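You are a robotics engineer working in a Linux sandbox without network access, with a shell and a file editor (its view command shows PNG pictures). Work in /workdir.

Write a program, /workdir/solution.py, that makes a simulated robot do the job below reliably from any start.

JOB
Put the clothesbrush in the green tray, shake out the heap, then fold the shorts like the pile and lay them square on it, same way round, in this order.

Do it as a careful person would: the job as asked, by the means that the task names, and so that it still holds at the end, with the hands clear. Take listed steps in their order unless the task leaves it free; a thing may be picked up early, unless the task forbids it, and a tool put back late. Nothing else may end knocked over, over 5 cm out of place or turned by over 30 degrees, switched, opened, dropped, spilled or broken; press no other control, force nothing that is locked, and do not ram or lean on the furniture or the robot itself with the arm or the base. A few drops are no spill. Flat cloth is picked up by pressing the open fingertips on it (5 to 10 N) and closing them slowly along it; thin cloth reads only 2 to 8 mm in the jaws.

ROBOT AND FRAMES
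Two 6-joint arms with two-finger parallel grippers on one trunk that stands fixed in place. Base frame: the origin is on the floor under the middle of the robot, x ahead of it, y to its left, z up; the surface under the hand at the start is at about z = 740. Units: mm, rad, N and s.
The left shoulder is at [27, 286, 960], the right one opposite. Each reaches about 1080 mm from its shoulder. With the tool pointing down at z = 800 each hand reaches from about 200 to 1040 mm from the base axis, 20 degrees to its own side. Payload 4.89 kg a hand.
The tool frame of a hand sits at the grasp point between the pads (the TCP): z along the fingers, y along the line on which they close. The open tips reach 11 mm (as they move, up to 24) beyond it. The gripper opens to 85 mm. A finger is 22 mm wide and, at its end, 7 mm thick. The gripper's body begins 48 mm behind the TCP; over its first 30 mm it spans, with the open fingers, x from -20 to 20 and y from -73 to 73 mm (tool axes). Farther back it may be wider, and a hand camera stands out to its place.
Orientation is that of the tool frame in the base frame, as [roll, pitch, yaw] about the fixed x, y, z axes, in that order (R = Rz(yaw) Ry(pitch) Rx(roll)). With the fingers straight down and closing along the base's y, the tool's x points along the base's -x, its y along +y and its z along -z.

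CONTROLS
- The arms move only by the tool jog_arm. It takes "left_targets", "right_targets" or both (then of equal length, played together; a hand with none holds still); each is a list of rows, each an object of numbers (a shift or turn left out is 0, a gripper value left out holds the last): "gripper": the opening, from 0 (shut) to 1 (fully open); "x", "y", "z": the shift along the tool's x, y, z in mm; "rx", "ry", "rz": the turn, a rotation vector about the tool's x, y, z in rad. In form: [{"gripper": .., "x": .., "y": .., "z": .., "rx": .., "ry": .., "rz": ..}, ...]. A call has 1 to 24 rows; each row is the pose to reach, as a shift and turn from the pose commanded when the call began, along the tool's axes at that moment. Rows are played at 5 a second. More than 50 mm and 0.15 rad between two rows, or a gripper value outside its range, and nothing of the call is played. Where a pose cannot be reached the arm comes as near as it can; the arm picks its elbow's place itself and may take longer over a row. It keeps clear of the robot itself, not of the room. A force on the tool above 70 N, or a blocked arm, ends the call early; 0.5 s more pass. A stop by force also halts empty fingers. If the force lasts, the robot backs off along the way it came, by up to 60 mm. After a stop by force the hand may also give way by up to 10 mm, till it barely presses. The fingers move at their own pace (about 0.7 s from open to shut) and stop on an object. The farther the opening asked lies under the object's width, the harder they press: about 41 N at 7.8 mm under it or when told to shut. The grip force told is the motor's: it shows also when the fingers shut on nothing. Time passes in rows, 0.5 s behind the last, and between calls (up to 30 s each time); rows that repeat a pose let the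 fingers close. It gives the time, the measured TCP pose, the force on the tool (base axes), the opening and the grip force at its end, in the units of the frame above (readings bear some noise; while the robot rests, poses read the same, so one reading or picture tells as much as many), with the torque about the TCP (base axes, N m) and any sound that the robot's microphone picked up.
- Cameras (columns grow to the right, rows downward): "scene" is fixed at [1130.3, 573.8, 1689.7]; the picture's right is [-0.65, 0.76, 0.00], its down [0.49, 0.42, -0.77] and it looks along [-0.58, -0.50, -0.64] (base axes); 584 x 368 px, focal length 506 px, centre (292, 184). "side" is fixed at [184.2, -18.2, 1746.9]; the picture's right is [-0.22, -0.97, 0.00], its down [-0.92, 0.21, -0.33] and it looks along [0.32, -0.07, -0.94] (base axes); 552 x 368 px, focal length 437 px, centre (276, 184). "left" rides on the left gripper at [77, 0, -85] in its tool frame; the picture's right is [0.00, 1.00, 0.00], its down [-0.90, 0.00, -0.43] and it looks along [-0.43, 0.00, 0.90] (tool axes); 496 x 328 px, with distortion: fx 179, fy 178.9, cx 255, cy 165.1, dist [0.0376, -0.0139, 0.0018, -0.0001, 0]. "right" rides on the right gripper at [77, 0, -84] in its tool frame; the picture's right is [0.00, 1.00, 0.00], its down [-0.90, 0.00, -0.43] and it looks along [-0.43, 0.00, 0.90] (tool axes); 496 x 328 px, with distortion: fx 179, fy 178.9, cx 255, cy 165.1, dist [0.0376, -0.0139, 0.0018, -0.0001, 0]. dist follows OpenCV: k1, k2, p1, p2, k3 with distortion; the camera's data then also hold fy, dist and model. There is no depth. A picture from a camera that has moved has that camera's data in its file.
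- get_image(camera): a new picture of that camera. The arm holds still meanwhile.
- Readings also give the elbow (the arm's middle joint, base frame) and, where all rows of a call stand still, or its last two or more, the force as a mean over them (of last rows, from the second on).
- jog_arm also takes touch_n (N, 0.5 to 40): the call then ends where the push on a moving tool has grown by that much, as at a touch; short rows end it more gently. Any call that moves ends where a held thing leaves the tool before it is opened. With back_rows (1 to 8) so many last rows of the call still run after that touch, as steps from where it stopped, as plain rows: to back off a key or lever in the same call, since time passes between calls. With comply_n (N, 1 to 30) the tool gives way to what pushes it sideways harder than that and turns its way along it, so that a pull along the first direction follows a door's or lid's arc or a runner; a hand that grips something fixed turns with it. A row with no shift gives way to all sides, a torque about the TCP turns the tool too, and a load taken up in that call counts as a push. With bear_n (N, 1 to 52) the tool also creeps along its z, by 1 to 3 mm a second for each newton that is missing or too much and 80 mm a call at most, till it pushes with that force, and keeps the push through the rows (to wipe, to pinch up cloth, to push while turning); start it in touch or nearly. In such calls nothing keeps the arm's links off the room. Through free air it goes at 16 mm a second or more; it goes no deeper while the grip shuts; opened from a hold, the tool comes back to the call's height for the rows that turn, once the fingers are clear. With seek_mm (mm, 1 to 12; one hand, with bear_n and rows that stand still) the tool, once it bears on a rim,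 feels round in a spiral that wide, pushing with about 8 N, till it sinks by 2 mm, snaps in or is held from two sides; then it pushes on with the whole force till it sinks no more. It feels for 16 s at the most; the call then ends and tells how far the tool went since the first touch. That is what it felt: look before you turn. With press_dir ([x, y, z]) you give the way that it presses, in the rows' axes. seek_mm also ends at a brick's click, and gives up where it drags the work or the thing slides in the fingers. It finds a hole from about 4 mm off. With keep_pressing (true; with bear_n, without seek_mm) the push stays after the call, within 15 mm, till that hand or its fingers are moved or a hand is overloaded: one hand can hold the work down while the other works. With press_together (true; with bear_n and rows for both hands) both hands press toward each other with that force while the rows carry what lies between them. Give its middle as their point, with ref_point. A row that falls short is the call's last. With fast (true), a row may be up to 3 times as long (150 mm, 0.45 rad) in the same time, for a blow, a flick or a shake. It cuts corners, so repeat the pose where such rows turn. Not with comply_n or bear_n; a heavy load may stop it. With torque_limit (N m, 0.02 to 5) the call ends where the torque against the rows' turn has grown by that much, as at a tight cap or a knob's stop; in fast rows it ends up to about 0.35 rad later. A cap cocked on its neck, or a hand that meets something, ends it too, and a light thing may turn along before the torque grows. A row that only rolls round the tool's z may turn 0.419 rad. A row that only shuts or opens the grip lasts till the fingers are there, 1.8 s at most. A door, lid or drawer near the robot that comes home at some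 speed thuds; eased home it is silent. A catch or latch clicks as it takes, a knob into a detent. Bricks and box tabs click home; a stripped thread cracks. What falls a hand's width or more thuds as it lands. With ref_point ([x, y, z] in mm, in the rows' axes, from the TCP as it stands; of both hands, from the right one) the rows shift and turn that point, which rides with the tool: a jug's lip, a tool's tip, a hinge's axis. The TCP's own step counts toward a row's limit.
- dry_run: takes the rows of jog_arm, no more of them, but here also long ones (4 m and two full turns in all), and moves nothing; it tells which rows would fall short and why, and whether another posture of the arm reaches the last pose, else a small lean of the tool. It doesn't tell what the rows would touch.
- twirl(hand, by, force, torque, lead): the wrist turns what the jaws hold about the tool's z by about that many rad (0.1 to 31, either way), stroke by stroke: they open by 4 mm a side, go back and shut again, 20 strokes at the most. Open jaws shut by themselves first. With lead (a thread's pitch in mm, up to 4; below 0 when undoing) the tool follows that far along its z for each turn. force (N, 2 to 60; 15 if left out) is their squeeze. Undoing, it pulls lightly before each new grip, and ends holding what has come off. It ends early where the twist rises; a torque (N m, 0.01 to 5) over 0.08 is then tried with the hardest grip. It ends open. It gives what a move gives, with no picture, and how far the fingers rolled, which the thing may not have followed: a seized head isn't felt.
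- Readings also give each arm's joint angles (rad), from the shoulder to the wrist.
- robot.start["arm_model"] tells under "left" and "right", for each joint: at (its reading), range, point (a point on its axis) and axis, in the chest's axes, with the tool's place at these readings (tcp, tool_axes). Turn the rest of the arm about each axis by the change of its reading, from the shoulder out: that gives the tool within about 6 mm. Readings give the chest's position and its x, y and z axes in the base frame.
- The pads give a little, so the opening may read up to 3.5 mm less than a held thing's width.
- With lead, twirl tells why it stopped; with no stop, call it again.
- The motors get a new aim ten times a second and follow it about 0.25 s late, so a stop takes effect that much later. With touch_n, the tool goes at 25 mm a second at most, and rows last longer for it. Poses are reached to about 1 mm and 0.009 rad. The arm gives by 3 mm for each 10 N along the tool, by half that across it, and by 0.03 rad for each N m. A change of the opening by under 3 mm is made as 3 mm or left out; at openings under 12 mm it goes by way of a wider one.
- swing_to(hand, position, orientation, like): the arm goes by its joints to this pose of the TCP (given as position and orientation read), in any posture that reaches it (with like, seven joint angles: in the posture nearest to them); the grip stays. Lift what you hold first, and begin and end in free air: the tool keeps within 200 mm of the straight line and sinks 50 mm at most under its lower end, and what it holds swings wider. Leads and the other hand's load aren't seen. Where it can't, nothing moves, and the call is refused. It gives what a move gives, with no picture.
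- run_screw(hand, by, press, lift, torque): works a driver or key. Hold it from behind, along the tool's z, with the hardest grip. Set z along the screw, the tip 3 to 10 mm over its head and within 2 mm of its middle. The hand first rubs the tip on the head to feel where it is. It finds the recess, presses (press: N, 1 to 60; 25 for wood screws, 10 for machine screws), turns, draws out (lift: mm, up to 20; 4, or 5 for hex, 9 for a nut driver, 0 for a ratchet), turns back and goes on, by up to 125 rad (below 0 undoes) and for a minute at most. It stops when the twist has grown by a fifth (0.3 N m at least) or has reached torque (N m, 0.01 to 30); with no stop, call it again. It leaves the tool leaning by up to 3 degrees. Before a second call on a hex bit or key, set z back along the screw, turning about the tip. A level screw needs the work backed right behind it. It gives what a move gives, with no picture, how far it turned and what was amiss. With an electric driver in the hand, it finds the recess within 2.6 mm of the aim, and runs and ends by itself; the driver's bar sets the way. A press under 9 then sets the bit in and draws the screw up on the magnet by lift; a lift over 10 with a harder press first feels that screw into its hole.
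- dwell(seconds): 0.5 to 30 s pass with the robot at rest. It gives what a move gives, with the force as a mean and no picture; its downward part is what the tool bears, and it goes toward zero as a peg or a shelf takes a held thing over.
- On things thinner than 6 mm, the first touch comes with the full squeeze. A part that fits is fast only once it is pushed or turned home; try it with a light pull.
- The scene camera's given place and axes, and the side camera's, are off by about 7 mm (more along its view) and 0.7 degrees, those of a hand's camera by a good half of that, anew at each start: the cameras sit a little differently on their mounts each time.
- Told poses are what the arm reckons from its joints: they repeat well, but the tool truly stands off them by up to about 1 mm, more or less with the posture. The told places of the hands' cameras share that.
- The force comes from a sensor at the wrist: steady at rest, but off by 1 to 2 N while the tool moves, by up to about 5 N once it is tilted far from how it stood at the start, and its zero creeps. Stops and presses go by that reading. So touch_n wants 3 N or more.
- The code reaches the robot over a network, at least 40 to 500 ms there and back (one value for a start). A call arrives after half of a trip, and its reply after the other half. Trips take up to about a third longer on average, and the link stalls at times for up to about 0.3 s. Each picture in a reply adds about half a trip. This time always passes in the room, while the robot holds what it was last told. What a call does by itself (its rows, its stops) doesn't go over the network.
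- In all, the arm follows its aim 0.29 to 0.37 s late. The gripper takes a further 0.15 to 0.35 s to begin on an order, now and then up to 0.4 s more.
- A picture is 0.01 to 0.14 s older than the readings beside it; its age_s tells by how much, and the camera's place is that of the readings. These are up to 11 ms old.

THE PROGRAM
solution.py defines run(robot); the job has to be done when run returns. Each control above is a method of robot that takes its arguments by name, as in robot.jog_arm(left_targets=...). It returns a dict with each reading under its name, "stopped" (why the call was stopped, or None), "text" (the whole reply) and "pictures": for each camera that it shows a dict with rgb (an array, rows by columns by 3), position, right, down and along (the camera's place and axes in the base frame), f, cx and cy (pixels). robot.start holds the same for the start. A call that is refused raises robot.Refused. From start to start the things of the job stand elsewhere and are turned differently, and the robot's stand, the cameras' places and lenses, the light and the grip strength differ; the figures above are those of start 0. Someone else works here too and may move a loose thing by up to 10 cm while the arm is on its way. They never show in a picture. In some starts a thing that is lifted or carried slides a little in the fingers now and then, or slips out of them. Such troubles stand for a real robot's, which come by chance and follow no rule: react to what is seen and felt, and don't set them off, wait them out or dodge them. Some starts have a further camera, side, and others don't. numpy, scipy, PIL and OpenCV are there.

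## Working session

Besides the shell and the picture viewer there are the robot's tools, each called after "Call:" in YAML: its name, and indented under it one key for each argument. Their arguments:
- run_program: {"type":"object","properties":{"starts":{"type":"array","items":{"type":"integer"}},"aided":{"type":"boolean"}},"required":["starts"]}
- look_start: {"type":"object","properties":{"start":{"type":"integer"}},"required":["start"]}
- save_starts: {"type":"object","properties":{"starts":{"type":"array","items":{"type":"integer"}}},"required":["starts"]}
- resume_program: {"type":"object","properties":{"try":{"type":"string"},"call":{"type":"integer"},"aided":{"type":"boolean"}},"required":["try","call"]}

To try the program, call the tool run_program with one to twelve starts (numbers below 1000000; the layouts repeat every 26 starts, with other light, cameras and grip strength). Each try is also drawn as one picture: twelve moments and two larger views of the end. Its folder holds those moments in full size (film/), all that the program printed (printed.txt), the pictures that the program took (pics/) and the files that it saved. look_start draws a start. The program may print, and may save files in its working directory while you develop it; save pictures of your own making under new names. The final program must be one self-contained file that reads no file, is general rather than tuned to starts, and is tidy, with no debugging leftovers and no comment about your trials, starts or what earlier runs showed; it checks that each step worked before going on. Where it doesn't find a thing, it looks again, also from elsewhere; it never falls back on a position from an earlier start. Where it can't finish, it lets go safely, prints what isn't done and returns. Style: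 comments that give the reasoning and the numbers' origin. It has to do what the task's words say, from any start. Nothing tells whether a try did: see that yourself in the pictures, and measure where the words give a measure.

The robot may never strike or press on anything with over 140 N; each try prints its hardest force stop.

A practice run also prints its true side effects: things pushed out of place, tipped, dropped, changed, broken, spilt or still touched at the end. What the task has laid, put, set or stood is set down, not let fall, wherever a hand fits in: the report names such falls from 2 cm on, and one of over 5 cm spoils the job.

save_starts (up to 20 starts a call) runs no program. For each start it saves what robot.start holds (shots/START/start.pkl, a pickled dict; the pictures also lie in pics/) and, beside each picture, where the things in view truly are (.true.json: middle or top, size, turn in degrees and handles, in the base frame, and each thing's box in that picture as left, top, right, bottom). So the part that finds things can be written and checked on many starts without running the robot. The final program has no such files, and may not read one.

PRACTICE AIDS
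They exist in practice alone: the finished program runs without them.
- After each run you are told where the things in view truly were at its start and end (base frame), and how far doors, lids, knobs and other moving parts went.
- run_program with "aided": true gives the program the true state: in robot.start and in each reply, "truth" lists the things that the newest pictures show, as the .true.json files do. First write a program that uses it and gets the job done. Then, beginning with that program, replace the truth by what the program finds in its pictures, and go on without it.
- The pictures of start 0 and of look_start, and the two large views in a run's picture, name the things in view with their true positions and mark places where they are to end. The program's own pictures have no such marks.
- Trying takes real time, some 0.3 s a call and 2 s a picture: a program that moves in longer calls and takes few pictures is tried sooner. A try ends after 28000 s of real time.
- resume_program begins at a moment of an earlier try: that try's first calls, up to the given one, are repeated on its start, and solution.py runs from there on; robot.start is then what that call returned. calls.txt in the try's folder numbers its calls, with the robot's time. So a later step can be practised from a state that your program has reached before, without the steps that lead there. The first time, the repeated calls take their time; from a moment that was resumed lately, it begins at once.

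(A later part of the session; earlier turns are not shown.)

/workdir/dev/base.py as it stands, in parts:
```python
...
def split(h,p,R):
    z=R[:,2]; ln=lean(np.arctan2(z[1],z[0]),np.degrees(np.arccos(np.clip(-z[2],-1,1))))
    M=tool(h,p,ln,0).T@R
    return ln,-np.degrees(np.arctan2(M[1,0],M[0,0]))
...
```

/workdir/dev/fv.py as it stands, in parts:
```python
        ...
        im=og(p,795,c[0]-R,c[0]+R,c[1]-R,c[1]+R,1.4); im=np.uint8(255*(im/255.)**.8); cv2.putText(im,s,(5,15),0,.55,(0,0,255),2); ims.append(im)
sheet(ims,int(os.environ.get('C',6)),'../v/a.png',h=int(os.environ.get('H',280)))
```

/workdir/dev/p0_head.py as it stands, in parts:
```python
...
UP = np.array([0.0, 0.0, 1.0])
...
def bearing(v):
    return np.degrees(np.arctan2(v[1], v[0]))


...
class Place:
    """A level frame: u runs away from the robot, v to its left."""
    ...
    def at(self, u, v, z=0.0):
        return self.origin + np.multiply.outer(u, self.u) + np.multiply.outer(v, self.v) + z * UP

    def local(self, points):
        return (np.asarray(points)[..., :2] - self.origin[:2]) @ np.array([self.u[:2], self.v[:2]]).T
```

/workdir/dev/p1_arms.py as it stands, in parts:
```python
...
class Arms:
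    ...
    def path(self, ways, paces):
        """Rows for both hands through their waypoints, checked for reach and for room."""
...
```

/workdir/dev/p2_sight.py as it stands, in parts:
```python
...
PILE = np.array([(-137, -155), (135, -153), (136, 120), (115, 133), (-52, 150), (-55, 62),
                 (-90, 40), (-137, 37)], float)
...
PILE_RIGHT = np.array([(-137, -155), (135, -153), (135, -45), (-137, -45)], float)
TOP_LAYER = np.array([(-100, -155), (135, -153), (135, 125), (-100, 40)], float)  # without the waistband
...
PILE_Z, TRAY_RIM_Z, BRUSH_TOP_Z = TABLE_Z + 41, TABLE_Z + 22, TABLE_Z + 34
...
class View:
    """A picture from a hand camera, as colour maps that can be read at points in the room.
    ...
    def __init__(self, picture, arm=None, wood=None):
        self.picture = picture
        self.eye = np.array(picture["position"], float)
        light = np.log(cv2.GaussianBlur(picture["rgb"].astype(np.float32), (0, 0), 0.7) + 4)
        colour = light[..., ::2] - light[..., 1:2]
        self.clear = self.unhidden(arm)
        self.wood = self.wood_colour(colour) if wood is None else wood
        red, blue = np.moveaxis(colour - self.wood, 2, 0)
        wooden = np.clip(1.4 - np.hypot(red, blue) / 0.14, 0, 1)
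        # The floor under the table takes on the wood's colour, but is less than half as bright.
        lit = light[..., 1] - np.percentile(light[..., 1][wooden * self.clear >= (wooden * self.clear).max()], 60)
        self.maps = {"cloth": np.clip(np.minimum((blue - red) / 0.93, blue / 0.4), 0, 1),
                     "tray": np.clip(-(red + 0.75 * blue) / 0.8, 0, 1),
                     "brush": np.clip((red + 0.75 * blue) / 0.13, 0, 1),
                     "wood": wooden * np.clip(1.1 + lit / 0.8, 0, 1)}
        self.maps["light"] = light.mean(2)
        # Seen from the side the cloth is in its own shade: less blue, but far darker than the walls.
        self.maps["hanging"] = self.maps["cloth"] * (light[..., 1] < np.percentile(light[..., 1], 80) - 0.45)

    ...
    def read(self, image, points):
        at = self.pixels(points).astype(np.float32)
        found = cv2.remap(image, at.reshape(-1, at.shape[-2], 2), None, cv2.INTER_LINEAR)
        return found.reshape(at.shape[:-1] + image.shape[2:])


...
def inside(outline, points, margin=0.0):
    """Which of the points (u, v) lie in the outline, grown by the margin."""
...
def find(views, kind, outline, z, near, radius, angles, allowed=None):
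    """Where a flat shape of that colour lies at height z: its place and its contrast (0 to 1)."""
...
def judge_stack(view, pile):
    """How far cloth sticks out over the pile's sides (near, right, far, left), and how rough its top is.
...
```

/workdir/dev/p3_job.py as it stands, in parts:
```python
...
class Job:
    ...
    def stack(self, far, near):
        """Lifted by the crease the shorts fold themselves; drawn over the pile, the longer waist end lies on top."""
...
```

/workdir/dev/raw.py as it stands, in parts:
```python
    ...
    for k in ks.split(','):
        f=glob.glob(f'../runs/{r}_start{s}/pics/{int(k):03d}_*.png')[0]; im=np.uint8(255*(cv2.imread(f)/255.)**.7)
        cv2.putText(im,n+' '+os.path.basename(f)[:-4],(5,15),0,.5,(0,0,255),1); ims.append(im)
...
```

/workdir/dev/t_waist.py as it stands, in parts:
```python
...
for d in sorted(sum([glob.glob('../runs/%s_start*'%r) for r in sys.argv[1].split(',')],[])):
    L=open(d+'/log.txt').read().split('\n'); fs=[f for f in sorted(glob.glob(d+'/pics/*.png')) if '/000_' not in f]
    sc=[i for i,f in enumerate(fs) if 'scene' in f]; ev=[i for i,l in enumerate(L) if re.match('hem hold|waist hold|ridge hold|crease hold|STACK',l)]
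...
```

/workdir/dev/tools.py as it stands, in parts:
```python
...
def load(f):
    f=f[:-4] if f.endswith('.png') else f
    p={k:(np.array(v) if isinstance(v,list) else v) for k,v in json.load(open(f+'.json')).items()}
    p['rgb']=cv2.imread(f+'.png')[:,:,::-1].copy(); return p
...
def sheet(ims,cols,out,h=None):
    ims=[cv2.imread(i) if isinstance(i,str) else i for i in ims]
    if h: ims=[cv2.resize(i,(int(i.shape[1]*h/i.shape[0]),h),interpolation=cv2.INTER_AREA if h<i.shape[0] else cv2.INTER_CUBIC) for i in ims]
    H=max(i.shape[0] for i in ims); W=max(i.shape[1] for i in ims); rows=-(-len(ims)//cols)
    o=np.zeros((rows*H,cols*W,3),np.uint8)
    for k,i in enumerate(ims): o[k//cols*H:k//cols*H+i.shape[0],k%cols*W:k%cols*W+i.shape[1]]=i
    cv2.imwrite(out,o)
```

View /workdir/v/a.png

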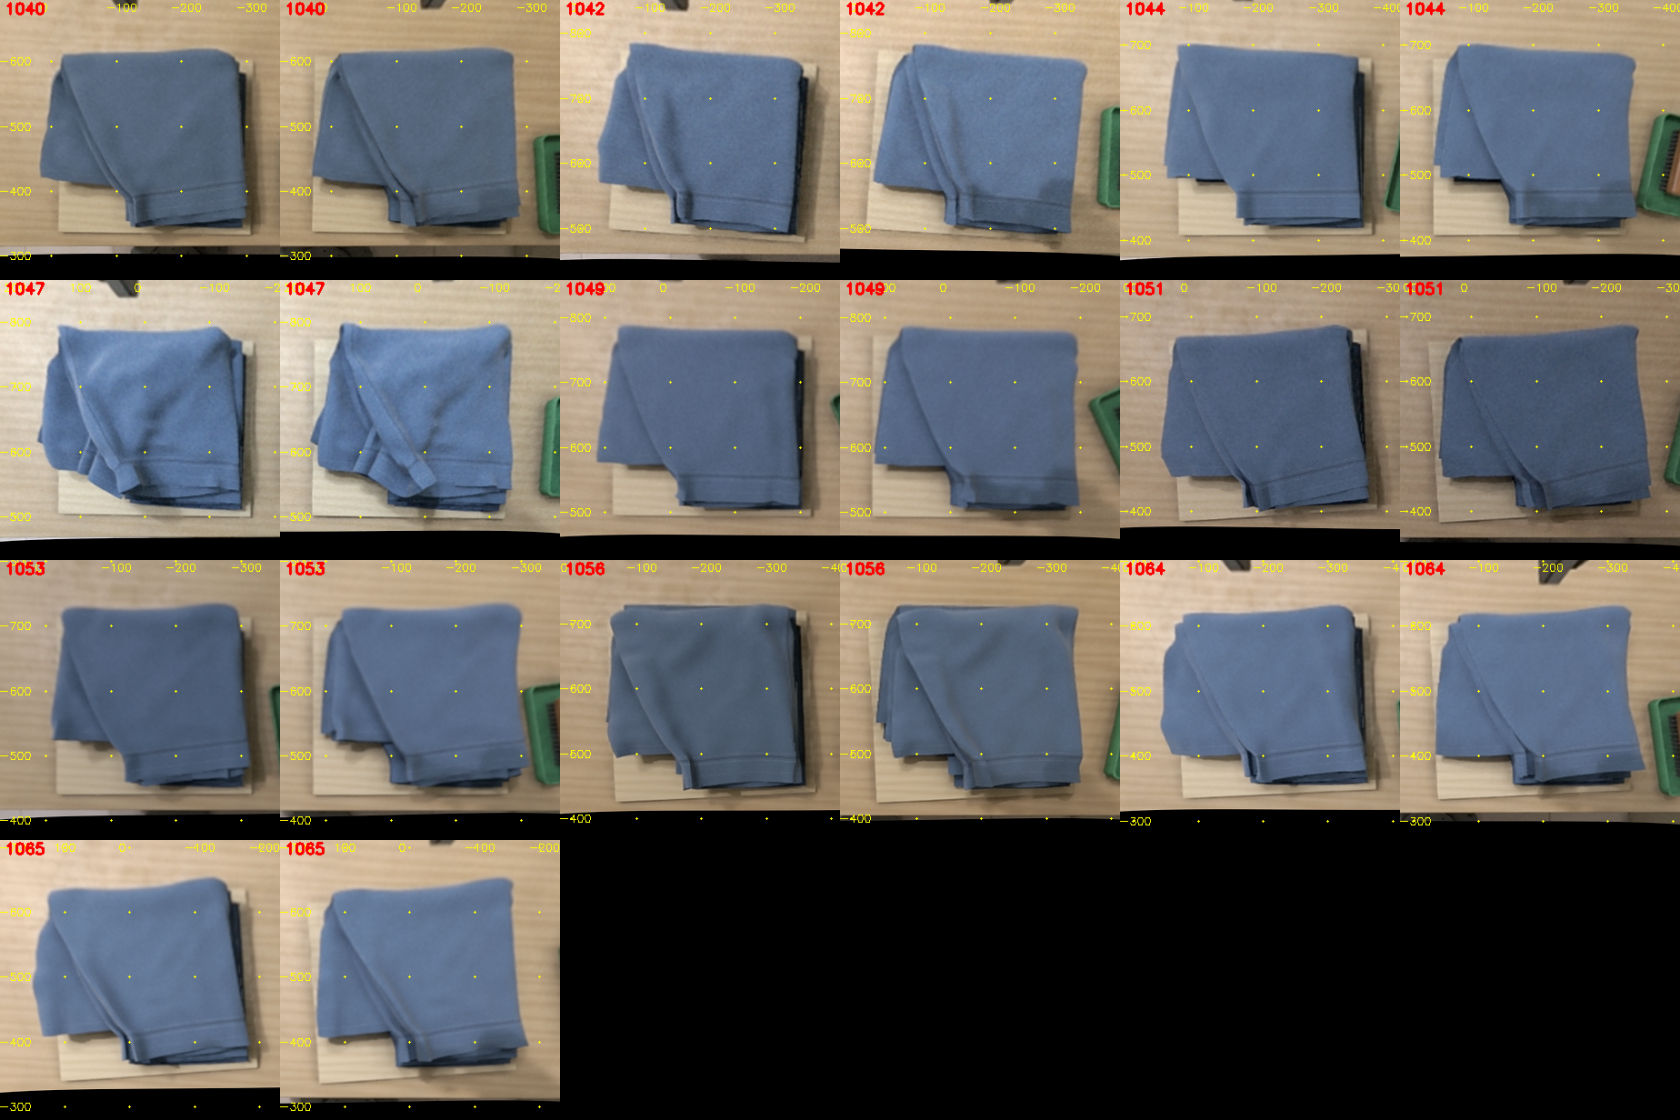

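View /workdir/runs/046_start1059/film.png

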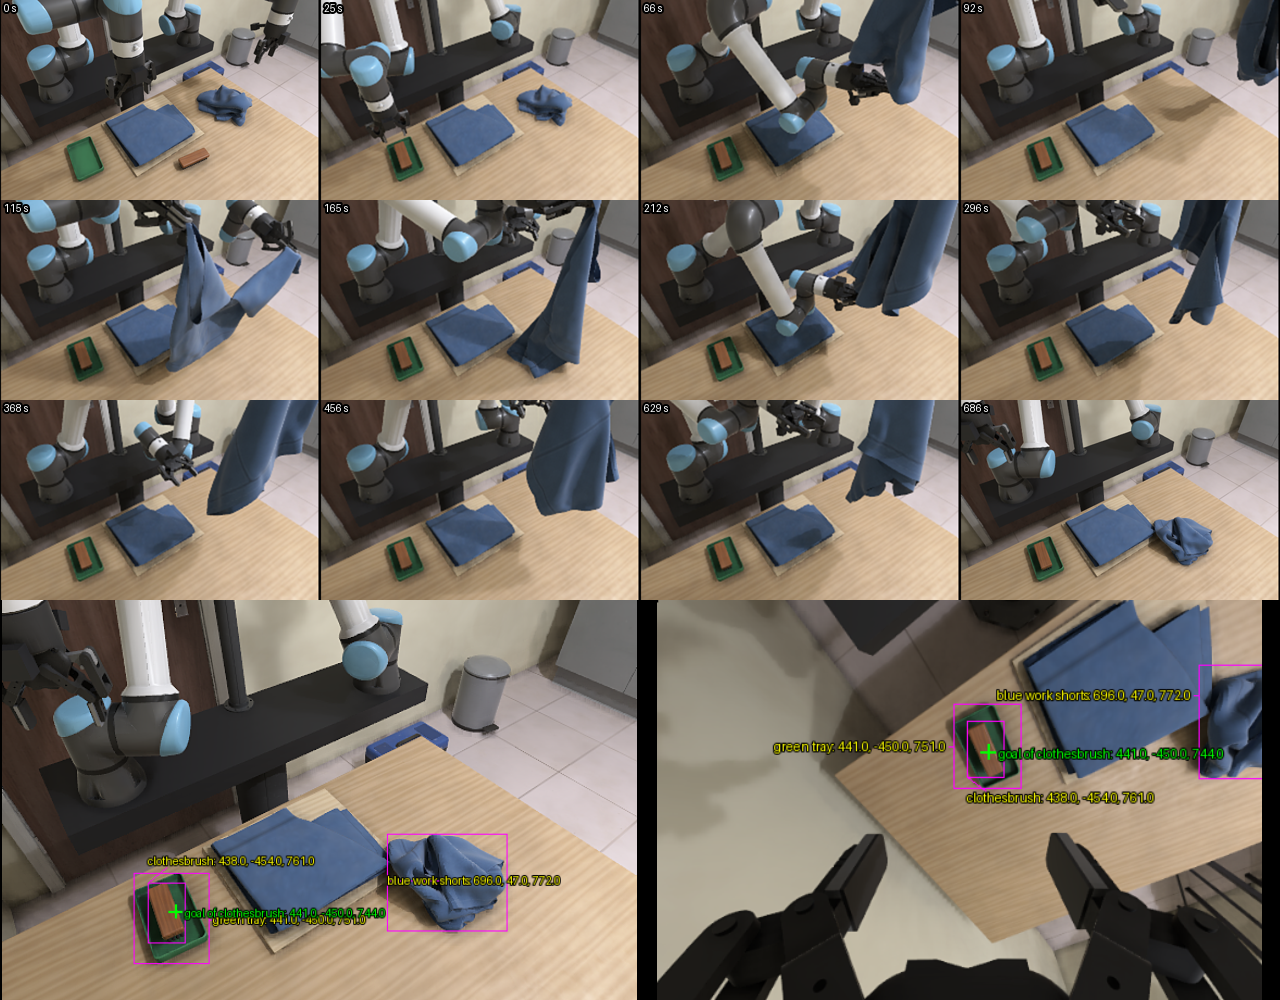

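```bash
cd /workdir/dev; cat tools.py | head -40; cat > sv.py <<'P'
import sys,os,glob,json
from tools import *
# sv.py RUN_START : every picture of the table from the lookouts, in order (left: waist/half views, right: pile views)
r,s=sys.argv[1].split('_'); d=f'../runs/{r}_start{s}'; want=sys.argv[2]; ims=[]
fs=sorted(glob.glob(d+'/pics/*.png'),key=lambda f:int(os.path.basename(f).split('_')[0]))
for f in fs:
    n=os.path.basename(f)[:-4]
    if n.startswith('000') or 'scene' in n or 'side' in n: continue
    p=load(f); z=p['position'][2]
    if p['along'][2]>-.6: continue
    k=None
    if 'right' in n and 1130<z<1215: k='P'
    if 'left' in n and 1150<z<1215: k='C'
    if 'left' in n and 1225<z<1330: k='W'
    if k and k in want:
        im=cv2.imread(f)[:235,90:420]; im=np.uint8(255*(im/255.)**.8); cv2.putText(im,k+' '+n.split('_')[0]+' %.0f'%z,(5,15),0,.55,(0,0,255),2); ims.append(im)
print(len(ims)); a=int(os.environ.get('A',0))
sheet(ims[a:a+int(os.environ.get('N',60))],int(os.environ.get('C',8)),'../v/a.png',h=int(os.environ.get('H',150)))
P
python3 sv.py 046_1058 PCW
```

```text
import json, numpy as np, cv2, glob, os
from sheet2 import ortho
def load(f):
    f=f[:-4] if f.endswith('.png') else f
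    p={k:(np.array(v) if isinstance(v,list) else v) for k,v in json.load(open(f+'.json')).items()}
    p['rgb']=cv2.imread(f+'.png')[:,:,::-1].copy(); return p
def grid(im,x1,y1,s,step=100):
    im=im.copy()
    for x in range(int(x1//step*step),int(x1-im.shape[0]*s),-step):
        r=int((x1-x)/s); cv2.line(im,(0,r),(8,r),(0,255,255),1); cv2.putText(im,str(x),(10,r+4),0,.4,(0,255,255))
        for y in range(int(y1//step*step),int(y1-im.shape[1]*s),-step):
            cv2.circle(im,(int((y1-y)/s),r),1,(0,255,255),-1)
    for y in range(int(y1//step*step),int(y1-im.shape[1]*s),-step):
        c=int((y1-y)/s); cv2.putText(im,str(y),(c-12,12),0,.4,(0,255,255))
    return im
def og(p,z,x0,x1,y0,y1,s,step=100): return grid(ortho(p,z,float(x0),x1,float(y0),y1,s),x1,y1,s,step)
def sheet(ims,cols,out,h=None):
    ims=[cv2.imread(i) if isinstance(i,str) else i for i in ims]
    if h: ims=[cv2.resize(i,(int(i.shape[1]*h/i.shape[0]),h),interpolation=cv2.INTER_AREA if h<i.shape[0] else cv2.INTER_CUBIC) for i in ims]
    H=max(i.shape[0] for i in ims); W=max(i.shape[1] for i in ims); rows=-(-len(ims)//cols)
    o=np.zeros((rows*H,cols*W,3),np.uint8)
    for k,i in enumerate(ims): o[k//cols*H:k//cols*H+i.shape[0],k%cols*W:k%cols*W+i.shape[1]]=i
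    cv2.imwrite(out,o)
54
```

View /workdir/v/a.png

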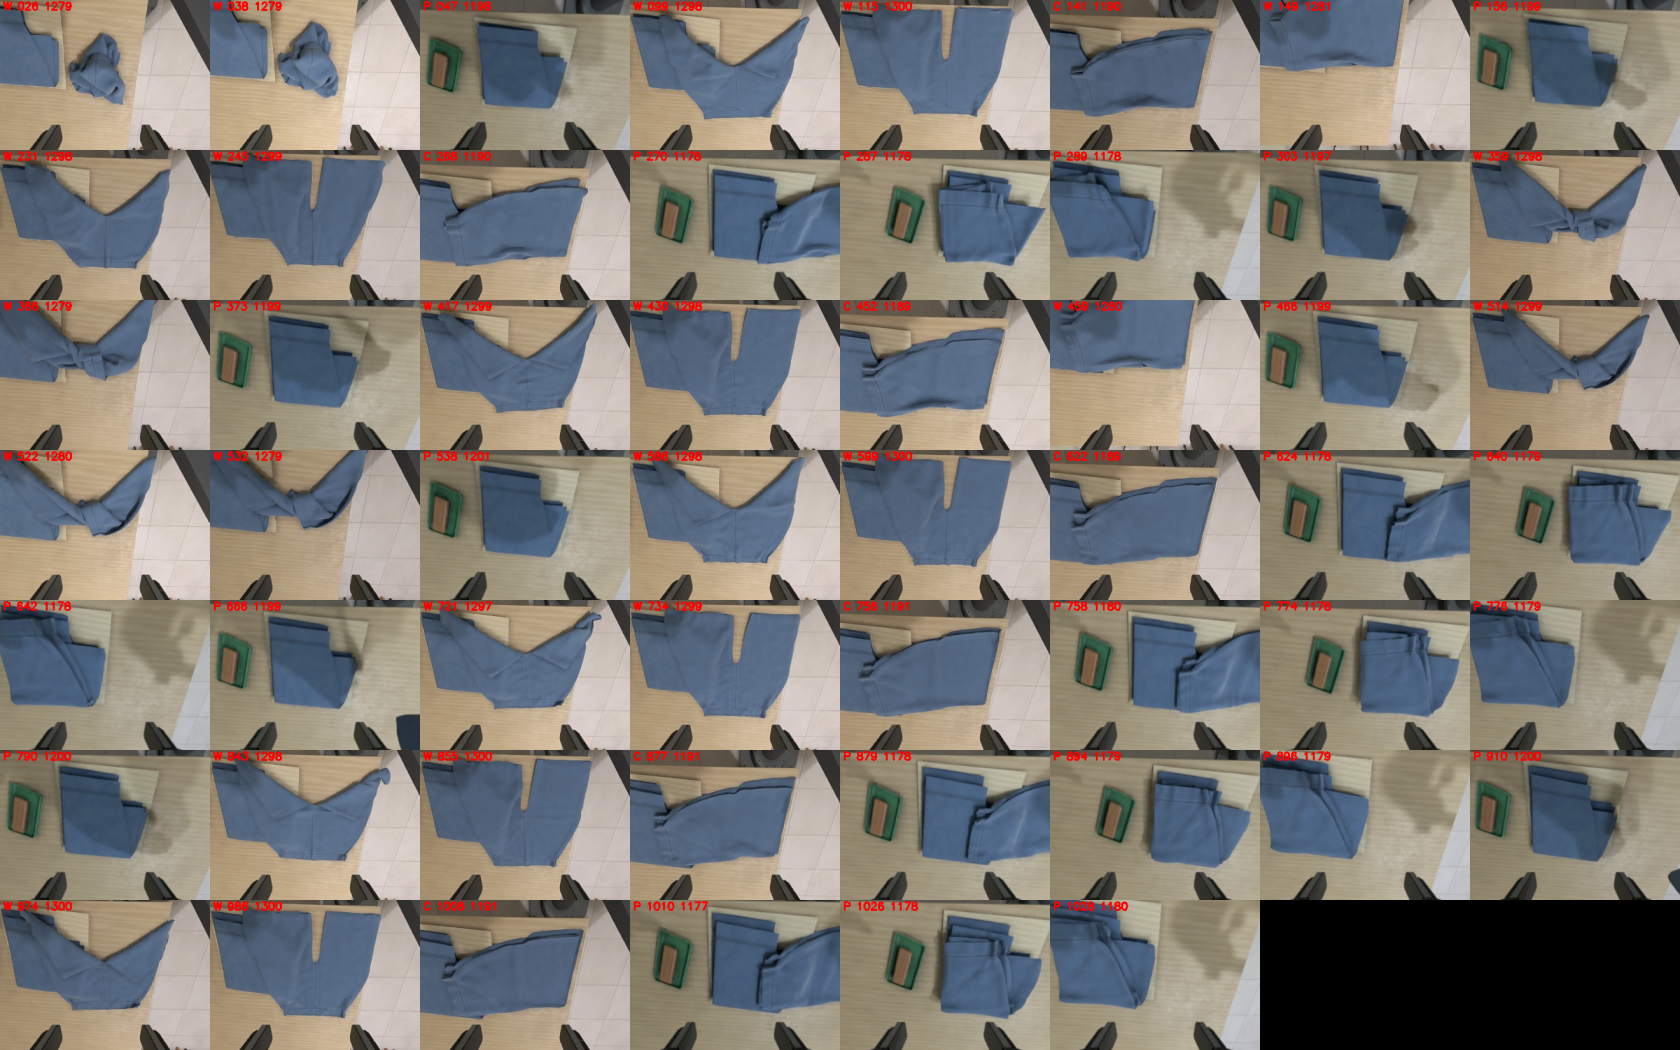

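```bash
cd /workdir/dev; cat > rp.py <<'P'
import sys,glob,os
from tools import load
exec(open('final_v1.txt').read())
def V(d,n,wood=None):
    f=glob.glob(f'../runs/{d}/pics/{n:03d}_*.png')[0]; return View(load(f),None,wood)
if __name__=='__main__':
    d='046_start1058'; print(sorted(os.listdir(f'../runs/{d}/pics'))[:16])
    w=V(d,3).wood; true=Place([695,-79],42)
    for n,o in ((47,PILE),(156,PILE),(270,PILE_RIGHT),(303,PILE),(624,PILE_RIGHT),(758,PILE_RIGHT),(910,PILE),(1010,PILE_RIGHT)):
        p,s=find([V(d,n,w)],'cloth',o,PILE_Z-3,true.origin,120,true.angle+np.arange(-36,37,6)); print(n,true.local(p.origin).round(),round(p.angle,1),round(s,2))
    for a,b in ((287,289),(640,642),(774,776),(894,896),(1026,1028)):
        print([ (o.round(),round(r)) for o,r in (judge_stack(V(d,k,w),true) for k in (a,b))])
P
python3 rp.py
```

```text
['000_left.json', '000_left.png', '000_right.json', '000_right.png', '000_scene.json', '000_scene.png', '000_side.json', '000_side.png', '002_left.json', '002_left.png', '003_right.json', '003_right.png', '006_right.json', '006_right.png', '008_right.json', '008_right.png']
47 [-3. -2.] 41.4 0.84
156 [-4. -3.] 42.1 0.84
270 [ 2. -3.] 39.7 0.56
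303 [ 4. -0.] 39.1 0.81
624 [ 3. -3.] 39.8 0.56
758 [ 4. -3.] 39.7 0.55
910 [20. -0.] 37.9 0.74
1010 [ 6. -2.] 39.6 0.52
[(array([ 0., 25.,  3., -9.]), 39), (array([ 0., 19.,  3., -7.]), 25)]
[(array([  0.,  23.,   9., -11.]), 51), (array([-2., 13.,  7., -5.]), 51)]
[(array([  0.,  17.,   7., -15.]), 51), (array([-2., 13.,  7., -7.]), 53)]
[(array([ -2.,   9.,  13., -11.]), 54), (array([-2., 17., 15.,  5.]), 56)]
[(array([-2., 11., 31., -7.]), 59), (array([-8., 19., 31., -3.]), 55)]
```

```bash
cd /workdir/dev; cat > v18.py <<'P'
from rp import *
from tools import sheet
d='046_start1058'; true=Place([695,-79],42); ims=[]
def top(v,place,z,u0,u1,v0,v1,s=1.3):
    u,w=np.mgrid[u1:u0:-s,v1:v0:-s]; im=v.read(v.picture['rgb'][:,:,::-1].copy(),place.at(u,w,z)); im=np.uint8(255*(im/255.)**.8)
    for a in range(-600,600,100):
        for b in range(-600,700,100): cv2.circle(im,(int((v1-b)/s),int((u1-a)/s)),1,(0,255,255),-1)
    return im
for c,p in ((266,287),(622,640),(756,774),(877,894)):
    ims.append(top(V(d,c,0*UP[:2]),true,748,-220,220,-60,540)); im=top(V(d,p,0*UP[:2]),true,795,-220,220,-260,240)
    cv2.polylines(im,[np.int32((np.array([240,220])-PILE[:,::-1])/1.3)],True,(0,0,255)); ims.append(im)
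d='044_start96'
fs=sorted(glob.glob(f'../runs/{d}/pics/*.png')); print([os.path.basename(f) for f in fs[-9:]])
c=int(os.path.basename([f for f in fs if 'left' in f][-1])[:3]); p=int(os.path.basename([f for f in fs if 'right' in f][-3])[:3])
ims.append(top(V(d,c,0*UP[:2]),true,748,-220,220,-60,540)); im=top(V(d,p,0*UP[:2]),true,795,-220,220,-260,240)
cv2.polylines(im,[np.int32((np.array([240,220])-PILE[:,::-1])/1.3)],True,(0,0,255)); ims.append(im)
sheet(ims,4,'../v/a.png')
P
python3 v18.py
```

```text
Traceback (most recent call last):
  File "/workdir/dev/v18.py", line 10, in <module>
    ims.append(top(V(d,c,0*UP[:2]),true,748,-220,220,-60,540)); im=top(V(d,p,0*UP[:2]),true,795,-220,220,-260,240)
                   ~^^^^^^^^^^^^^^
  File "/workdir/dev/rp.py", line 5, in V
    f=glob.glob(f'../runs/{d}/pics/{n:03d}_*.png')[0]; return View(load(f),None,wood)
      ~~~~~~~~~~~~~~~~~~~~~~~~~~~~~~~~~~~~~~~~~~~~^^^
IndexError: list index out of range
```

View /workdir/v/a.png

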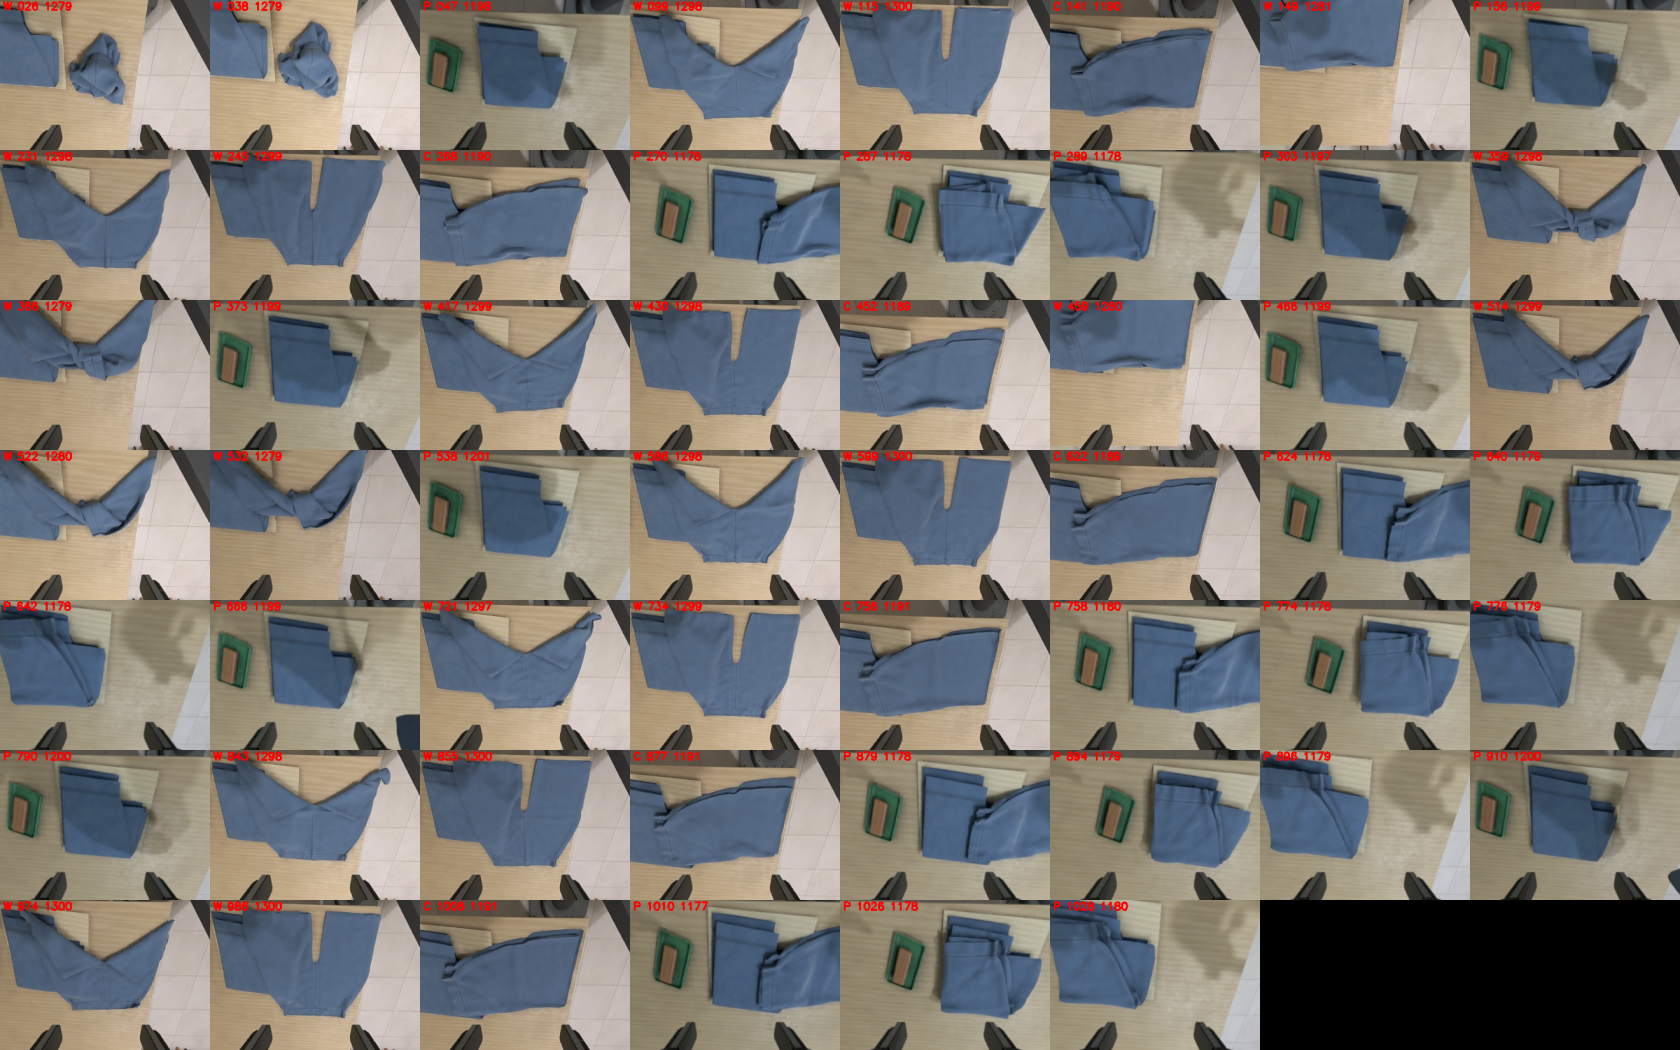

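```bash
cd /workdir/dev; sed -i 's/(266,287)/(268,287)/' v18.py; python3 v18.py
```

```text
['117_left.png', '129_scene.png', '134_left.png', '137_right.png', '150_scene.png', '155_right.png', '158_right.png', '159_scene.png', '161_right.png']
```

View /workdir/v/a.png

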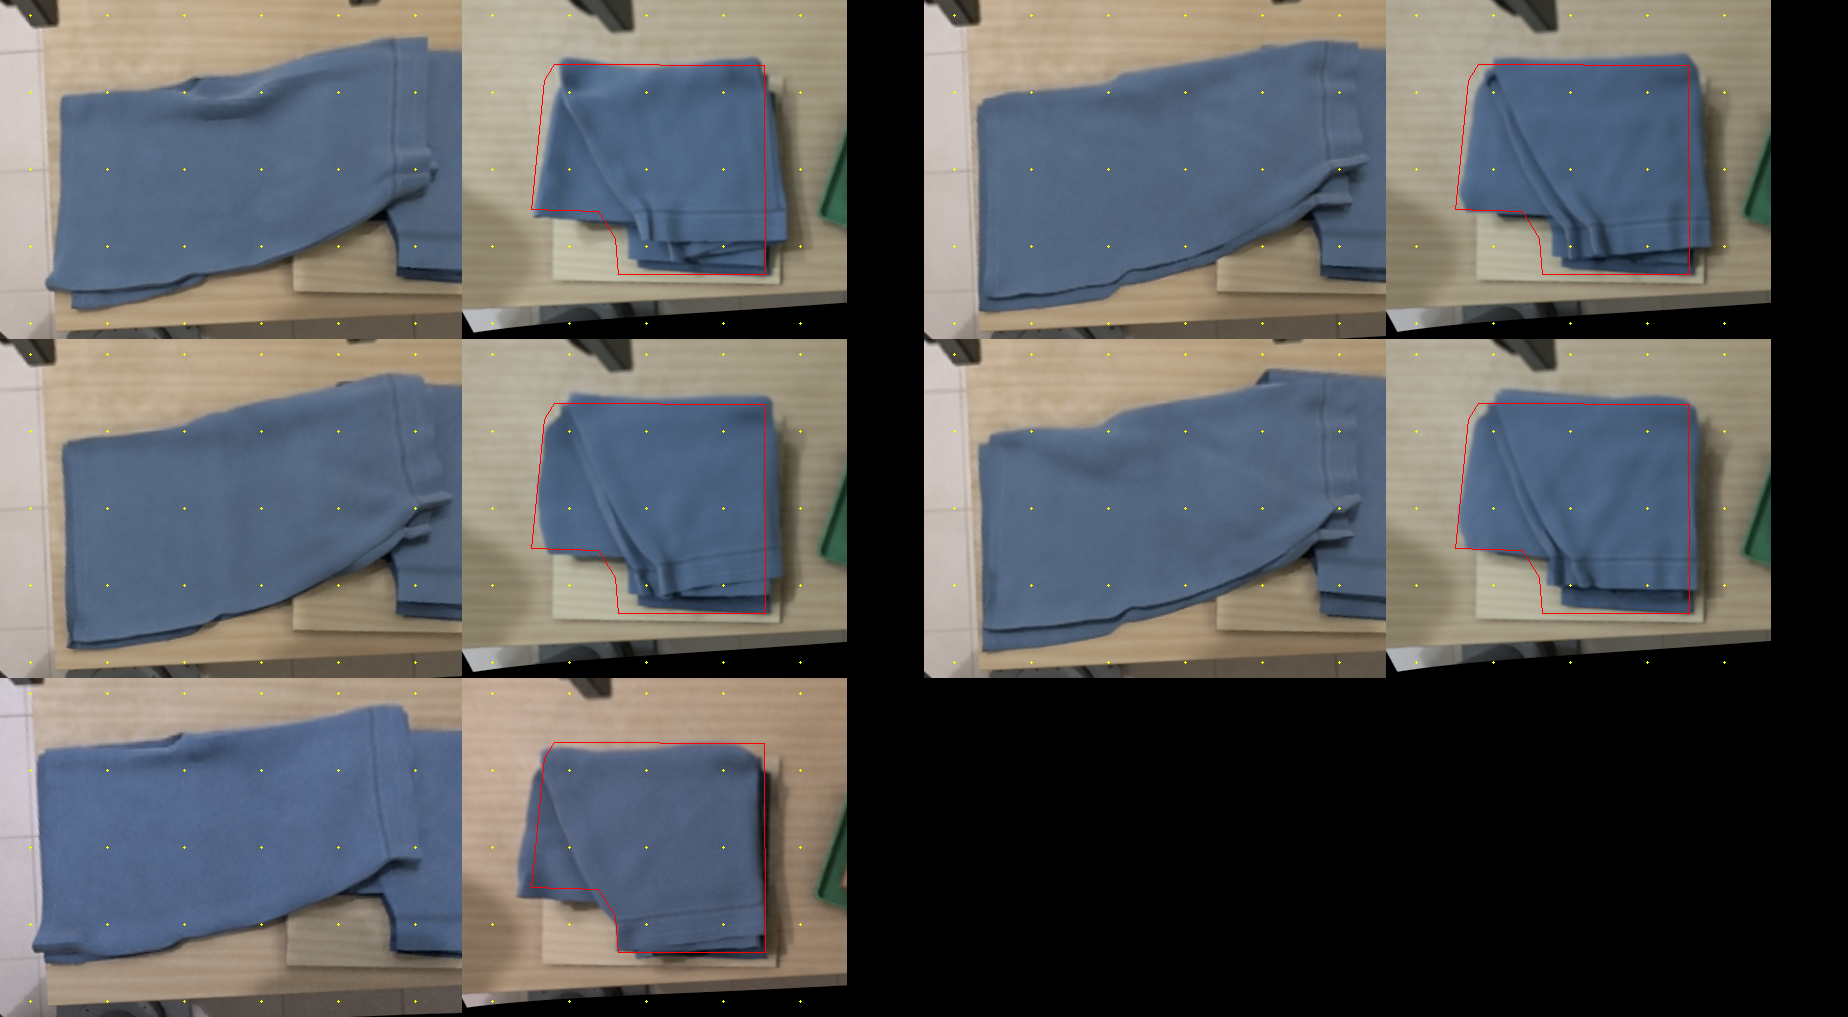

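```bash
cd /workdir/dev; cat > cb.py <<'P'
import sys,re,glob,numpy as np
rows=[]
for run in ('043','044'):
  for d in sorted(glob.glob('../runs/%s_start*'%run),key=lambda d:int(d.split('start')[-1])):
    L=open(d+'/log.txt').read().split('\n'); h=None
    for i,l in enumerate(L):
        if l.startswith('half [') and 'TRUE' in L[i+1]:
            A,X=[np.array(eval(x)) for x in re.findall(r'\[\[.*?\]\]',L[i+1])]; S=np.array(eval(re.findall(r'\[\[.*?\]\]',l)[0]))
            X=X[np.argsort(-X[:,0])[:2]]; X=X[np.argsort(X[:,1])]
            h=[X[0,0]-204,X[1,0]-204,X[0,1]-S[3,0],A[:2,1].max()-S[3,1],A[4,0],A[4,1]-S[0,0]]
        if l.startswith('pile again') and 'TRUE folded' in L[i+1]:
            n=[float(a) for a in re.findall(r'-?\d+\.?\d*',l)]; t=[float(a) for a in re.findall(r'-?\d+\.?\d*',L[i+1])]
            if n[4]>.7: pe=(t[0]-n[0],t[1]-n[1])
        if l.startswith('STACK') and 'TRUE' in L[i+1]:
            A,X=[np.array(eval(x)) for x in re.findall(r'\[\[.*?\]\]',L[i+1])]; F=X[np.argsort(-X[:,0])[:2]]; F=F[np.argsort(F[:,1])]
            rows.append(h+[A[4,0],A[4,1],*F.ravel(),A[:2,1].max(),A[:2,0].mean(),*pe]); print(run,d.split('start')[-1].rjust(4),np.array(rows[-1]).astype(int))
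R=np.array(rows); np.set_printoptions(precision=1,suppress=True,linewidth=200)
print('hemU_in hemU_out innerV outerV neckU0 neckV0 | neckU neckV farR(u,v) farL(u,v) hemV hemU | pile err'); print(R.mean(0)); print(R.std(0))
print(np.corrcoef(R.T)[:6,6:14])
P
python3 cb.py; cat > rj.py <<'P'
from rp import *
import re
for d in sorted(glob.glob('../runs/046_start*')):
    if 'Done.' not in open(d+'/printed.txt').read(): continue
    fs=sorted(glob.glob(d+'/pics/*_right.png'),key=lambda f:int(os.path.basename(f).split('_')[0]))
    w=View(load(fs[1])).wood; vs=[View(load(f),None,w) for f in fs[-3:-1]]
    hit=lambda p:(lambda al:p['position']+al*(781-p['position'][2])/al[2])(p['along']-.3*p['down'])
    c=(hit(vs[0].picture)+hit(vs[1].picture))/2
    pv=[f for f in fs if 1190<load(f)['position'][2]<1210 and load(f)['along'][2]<-.6][-1]
    pile,s=find([View(load(pv),None,w)],'cloth',PILE,PILE_Z-3,c,150,range(-36,37,6))
    print(d[-4:],round(s,2),[(o.astype(int).tolist(),round(r)) for o,r in (judge_stack(v,pile) for v in vs)])
P
python3 rj.py
```

```text
043   52 [   0    3   -4  -14 -254    0 -125 -149  126 -150  129  132  144  -52
    8    8]
043   54 [   0  -21   -5  -13 -243   10 -124 -139  134 -141  132  122  139  -43
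    8    2]
043   54 [   6    7   -4   -7 -254   -7 -133 -152  125 -157  139  115  147  -48
    8    3]
043   58 [   6   -1   11   10 -230    6 -106 -157  141 -126  125  125  155  -67
    2    2]
043   64 [   9    6   11  -11 -246   12 -131 -126  130 -127  128  139  163  -58
    6    3]
043   65 [  10    3    9   11 -244   -1 -116 -156  127 -147  136  126  155  -61
    0   -2]
043   66 [   6   -1   -1   -5 -256  -21 -126 -156  124 -151  136  128  153  -59
    2   -1]
043   68 [   3    9   -7   -3 -257    3 -130 -147  120 -158  139  114  146  -63
    1   -2]
043   70 [   2   -2   -4   -2 -223  -22 -102 -156  144 -127  139  106  129  -60
    0    4]
043   70 [   4   -9   -1   -2 -257  -14 -116 -173  137 -148  137  115  140  -51
    1    3]
043   72 [   4  -13    1   -2 -236   -4 -120 -148  126 -147  141  117  144  -55
    7    2]
043   73 [   3    6   -3   -9 -259    0 -132 -138  126 -138  126  133  158  -71
    6    2]
043   74 [   5    5    5   -1 -244  -14 -123 -162  132 -144  121  138  152  -64
    4   -2]
043   75 [   3    1   23    5 -252   18 -122 -141  135 -126  120  137  156  -62
    2   -1]
044   79 [   4   -5    1    5 -243   -4 -128 -142  136 -147  130  129  137  -63
    5    1]
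044   81 [  -1  -11    1  -14 -252   -1 -136 -134  120 -146  130  137  149  -56
    6    1]
044   82 [   3    2    4    4 -262   -2 -129 -155  130 -133  137  133  170  -55
    6    0]
044   83 [   8   -5    9   -9 -256    3 -132 -140  131 -134  137  125  159  -63
    4    8]
044   86 [   7   -9    8    0 -252   -2 -131 -146  119 -134  121  143  163  -54
    3    2]
044   86 [   0   -5   10   -6 -248   17 -130 -131  130 -145  129  133  153  -57
    4    1]
044   87 [  -1   -1    4    0 -255   -2 -127 -153  131 -142  132  131  153  -53
    5    6]
044   88 [  12    2    9    6 -246  -18 -112 -161  137 -143  140  129  153  -68
    1    8]
044   93 [  -5   -3    3    0 -264    9 -132 -140  126 -135  131  135  160  -61
   -3   -2]
044   95 [  13  -11   12    0 -218   18 -123 -108  127 -122  131  129  169  -52
    4    7]
044   96 [   1  -10   11    5 -250   -2 -113 -148  128 -143  118  136  157  -54
    6    3]
hemU_in hemU_out innerV outerV neckU0 neckV0 | neckU neckV farR(u,v) farL(u,v) hemV hemU | pile err
[   4.1   -2.5    4.1   -2.1 -248.    -0.7 -124.  -146.3  129.7 -140.4  131.4  128.3  152.2  -58.2    3.8    2.2]
[ 4.2  7.2  7.   7.  11.2 11.   8.6 13.   6.2  9.7  6.6  9.   9.7  6.4  2.8  3.1]
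[[ 0.2  0.1  0.1  0.2  0.2 -0.1  0.3 -0.2]
 [-0.1 -0.2 -0.  -0.1  0.1  0.   0.2 -0.5]
 [ 0.2  0.3  0.2  0.6 -0.5  0.5  0.6 -0.2]
 [ 0.5 -0.3  0.3  0.2 -0.1  0.   0.2 -0.4]
 [ 0.6  0.2  0.4  0.4  0.  -0.3 -0.2  0. ]
 [-0.4  0.8 -0.2  0.4 -0.4  0.4  0.4  0.1]]
1040 0.82 [([-2, 3, -1, -1], 11), ([-4, -5, -1, 7], 12)]
1042 0.8 [([-2, -1, 1, -1], 22), ([0, -1, -1, -1], 20)]
1044 0.81 [([-2, 1, 9, -9], 8), ([-4, -9, 9, 5], 14)]
1047 0.84 [([-2, 1, 5, 1], 34), ([0, -13, 9, 9], 27)]
1049 0.83 [([-2, -1, 5, 3], 8), ([0, -3, 3, 3], 6)]
1051 0.79 [([2, 1, -3, -1], 7), ([2, 7, -3, 1], 7)]
1053 0.81 [([-2, 9, 5, -21], 9), ([-2, 11, 5, -7], 9)]
1056 0.76 [([0, -1, 11, -13], 15), ([0, -1, 11, 1], 12)]
1064 0.81 [([-2, 1, -1, -1], 13), ([-4, -1, -1, 5], 11)]
1065 0.8 [([-2, 3, 9, 9], 15), ([0, 1, 7, 3], 11)]
```

```bash
cd /workdir/dev; cat > rk.py <<'P'
from rp import *
from tools import sheet
import re
out=[]
for d in sorted(glob.glob('../runs/04[346]_start*')):
    if 'Done.' not in open(d+'/printed.txt').read(): continue
    fs=sorted(glob.glob(d+'/pics/*_right.png'),key=lambda f:int(os.path.basename(f).split('_')[0]))
    w=View(load(fs[1])).wood; vs=[View(load(f),None,w) for f in fs[-3:-1]]
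    hit=lambda p:(lambda al:p['position']+al*(781-p['position'][2])/al[2])(p['along']-.3*p['down'])
    c=(hit(vs[0].picture)+hit(vs[1].picture))/2; ang=bearing(vs[1].eye-vs[0].eye)-90
    pv=[f for f in fs if 1190<load(f)['position'][2]<1210 and load(f)['along'][2]<-.6][-1]
    pile,s=find([View(load(pv),None,w)],'cloth',PILE,PILE_Z-3,c,100,ang+np.arange(-12,13,6))
    u, v = np.mgrid[-260:261:2.0, -260:261:2.0]; local, points = np.stack([u, v], -1), pile.at(u, v, PILE_Z + 10); R=[]
    for view in vs:
        li=view.read(view.maps["light"], points); m=inside(TOP_LAYER, local, -25)
        g=ndimage.gaussian_gradient_magnitude(li,1.5)[m]*500; g2=ndimage.gaussian_gradient_magnitude(li,3)[m]*500
        R.append([np.percentile(g,99),np.percentile(g2,90),g2.mean()])
    R=np.array(R); im=vs[1].read(vs[1].picture['rgb'][:,:,::-1].copy(),points[::-1,::-1])[40:-40,35:-35]; im=np.uint8(255*(im/255.)**.8)
    cv2.putText(im,d.split('start')[-1],(3,12),0,.45,(0,0,255),1); cv2.putText(im,'%.0f %.1f %.1f'%tuple(R.min(0)),(3,176),0,.45,(0,0,255),1); out.append((R.min(0)[0],im))
    print(d[8:],R.round(1).T.tolist())
sheet([i for _,i in sorted(out,key=lambda t:t[0])],8,'../v/a.png',h=200)
P
python3 rk.py | tail -3
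```

```text
046_start1056 [[14.899999618530273, 12.399999618530273], [8.100000381469727, 5.300000190734863], [3.4000000953674316, 2.5]]
046_start1064 [[13.0, 10.699999809265137], [4.400000095367432, 2.700000047683716], [2.0999999046325684, 1.5]]
046_start1065 [[15.199999809265137, 10.800000190734863], [3.9000000953674316, 3.299999952316284], [2.200000047683716, 1.7000000476837158]]
```

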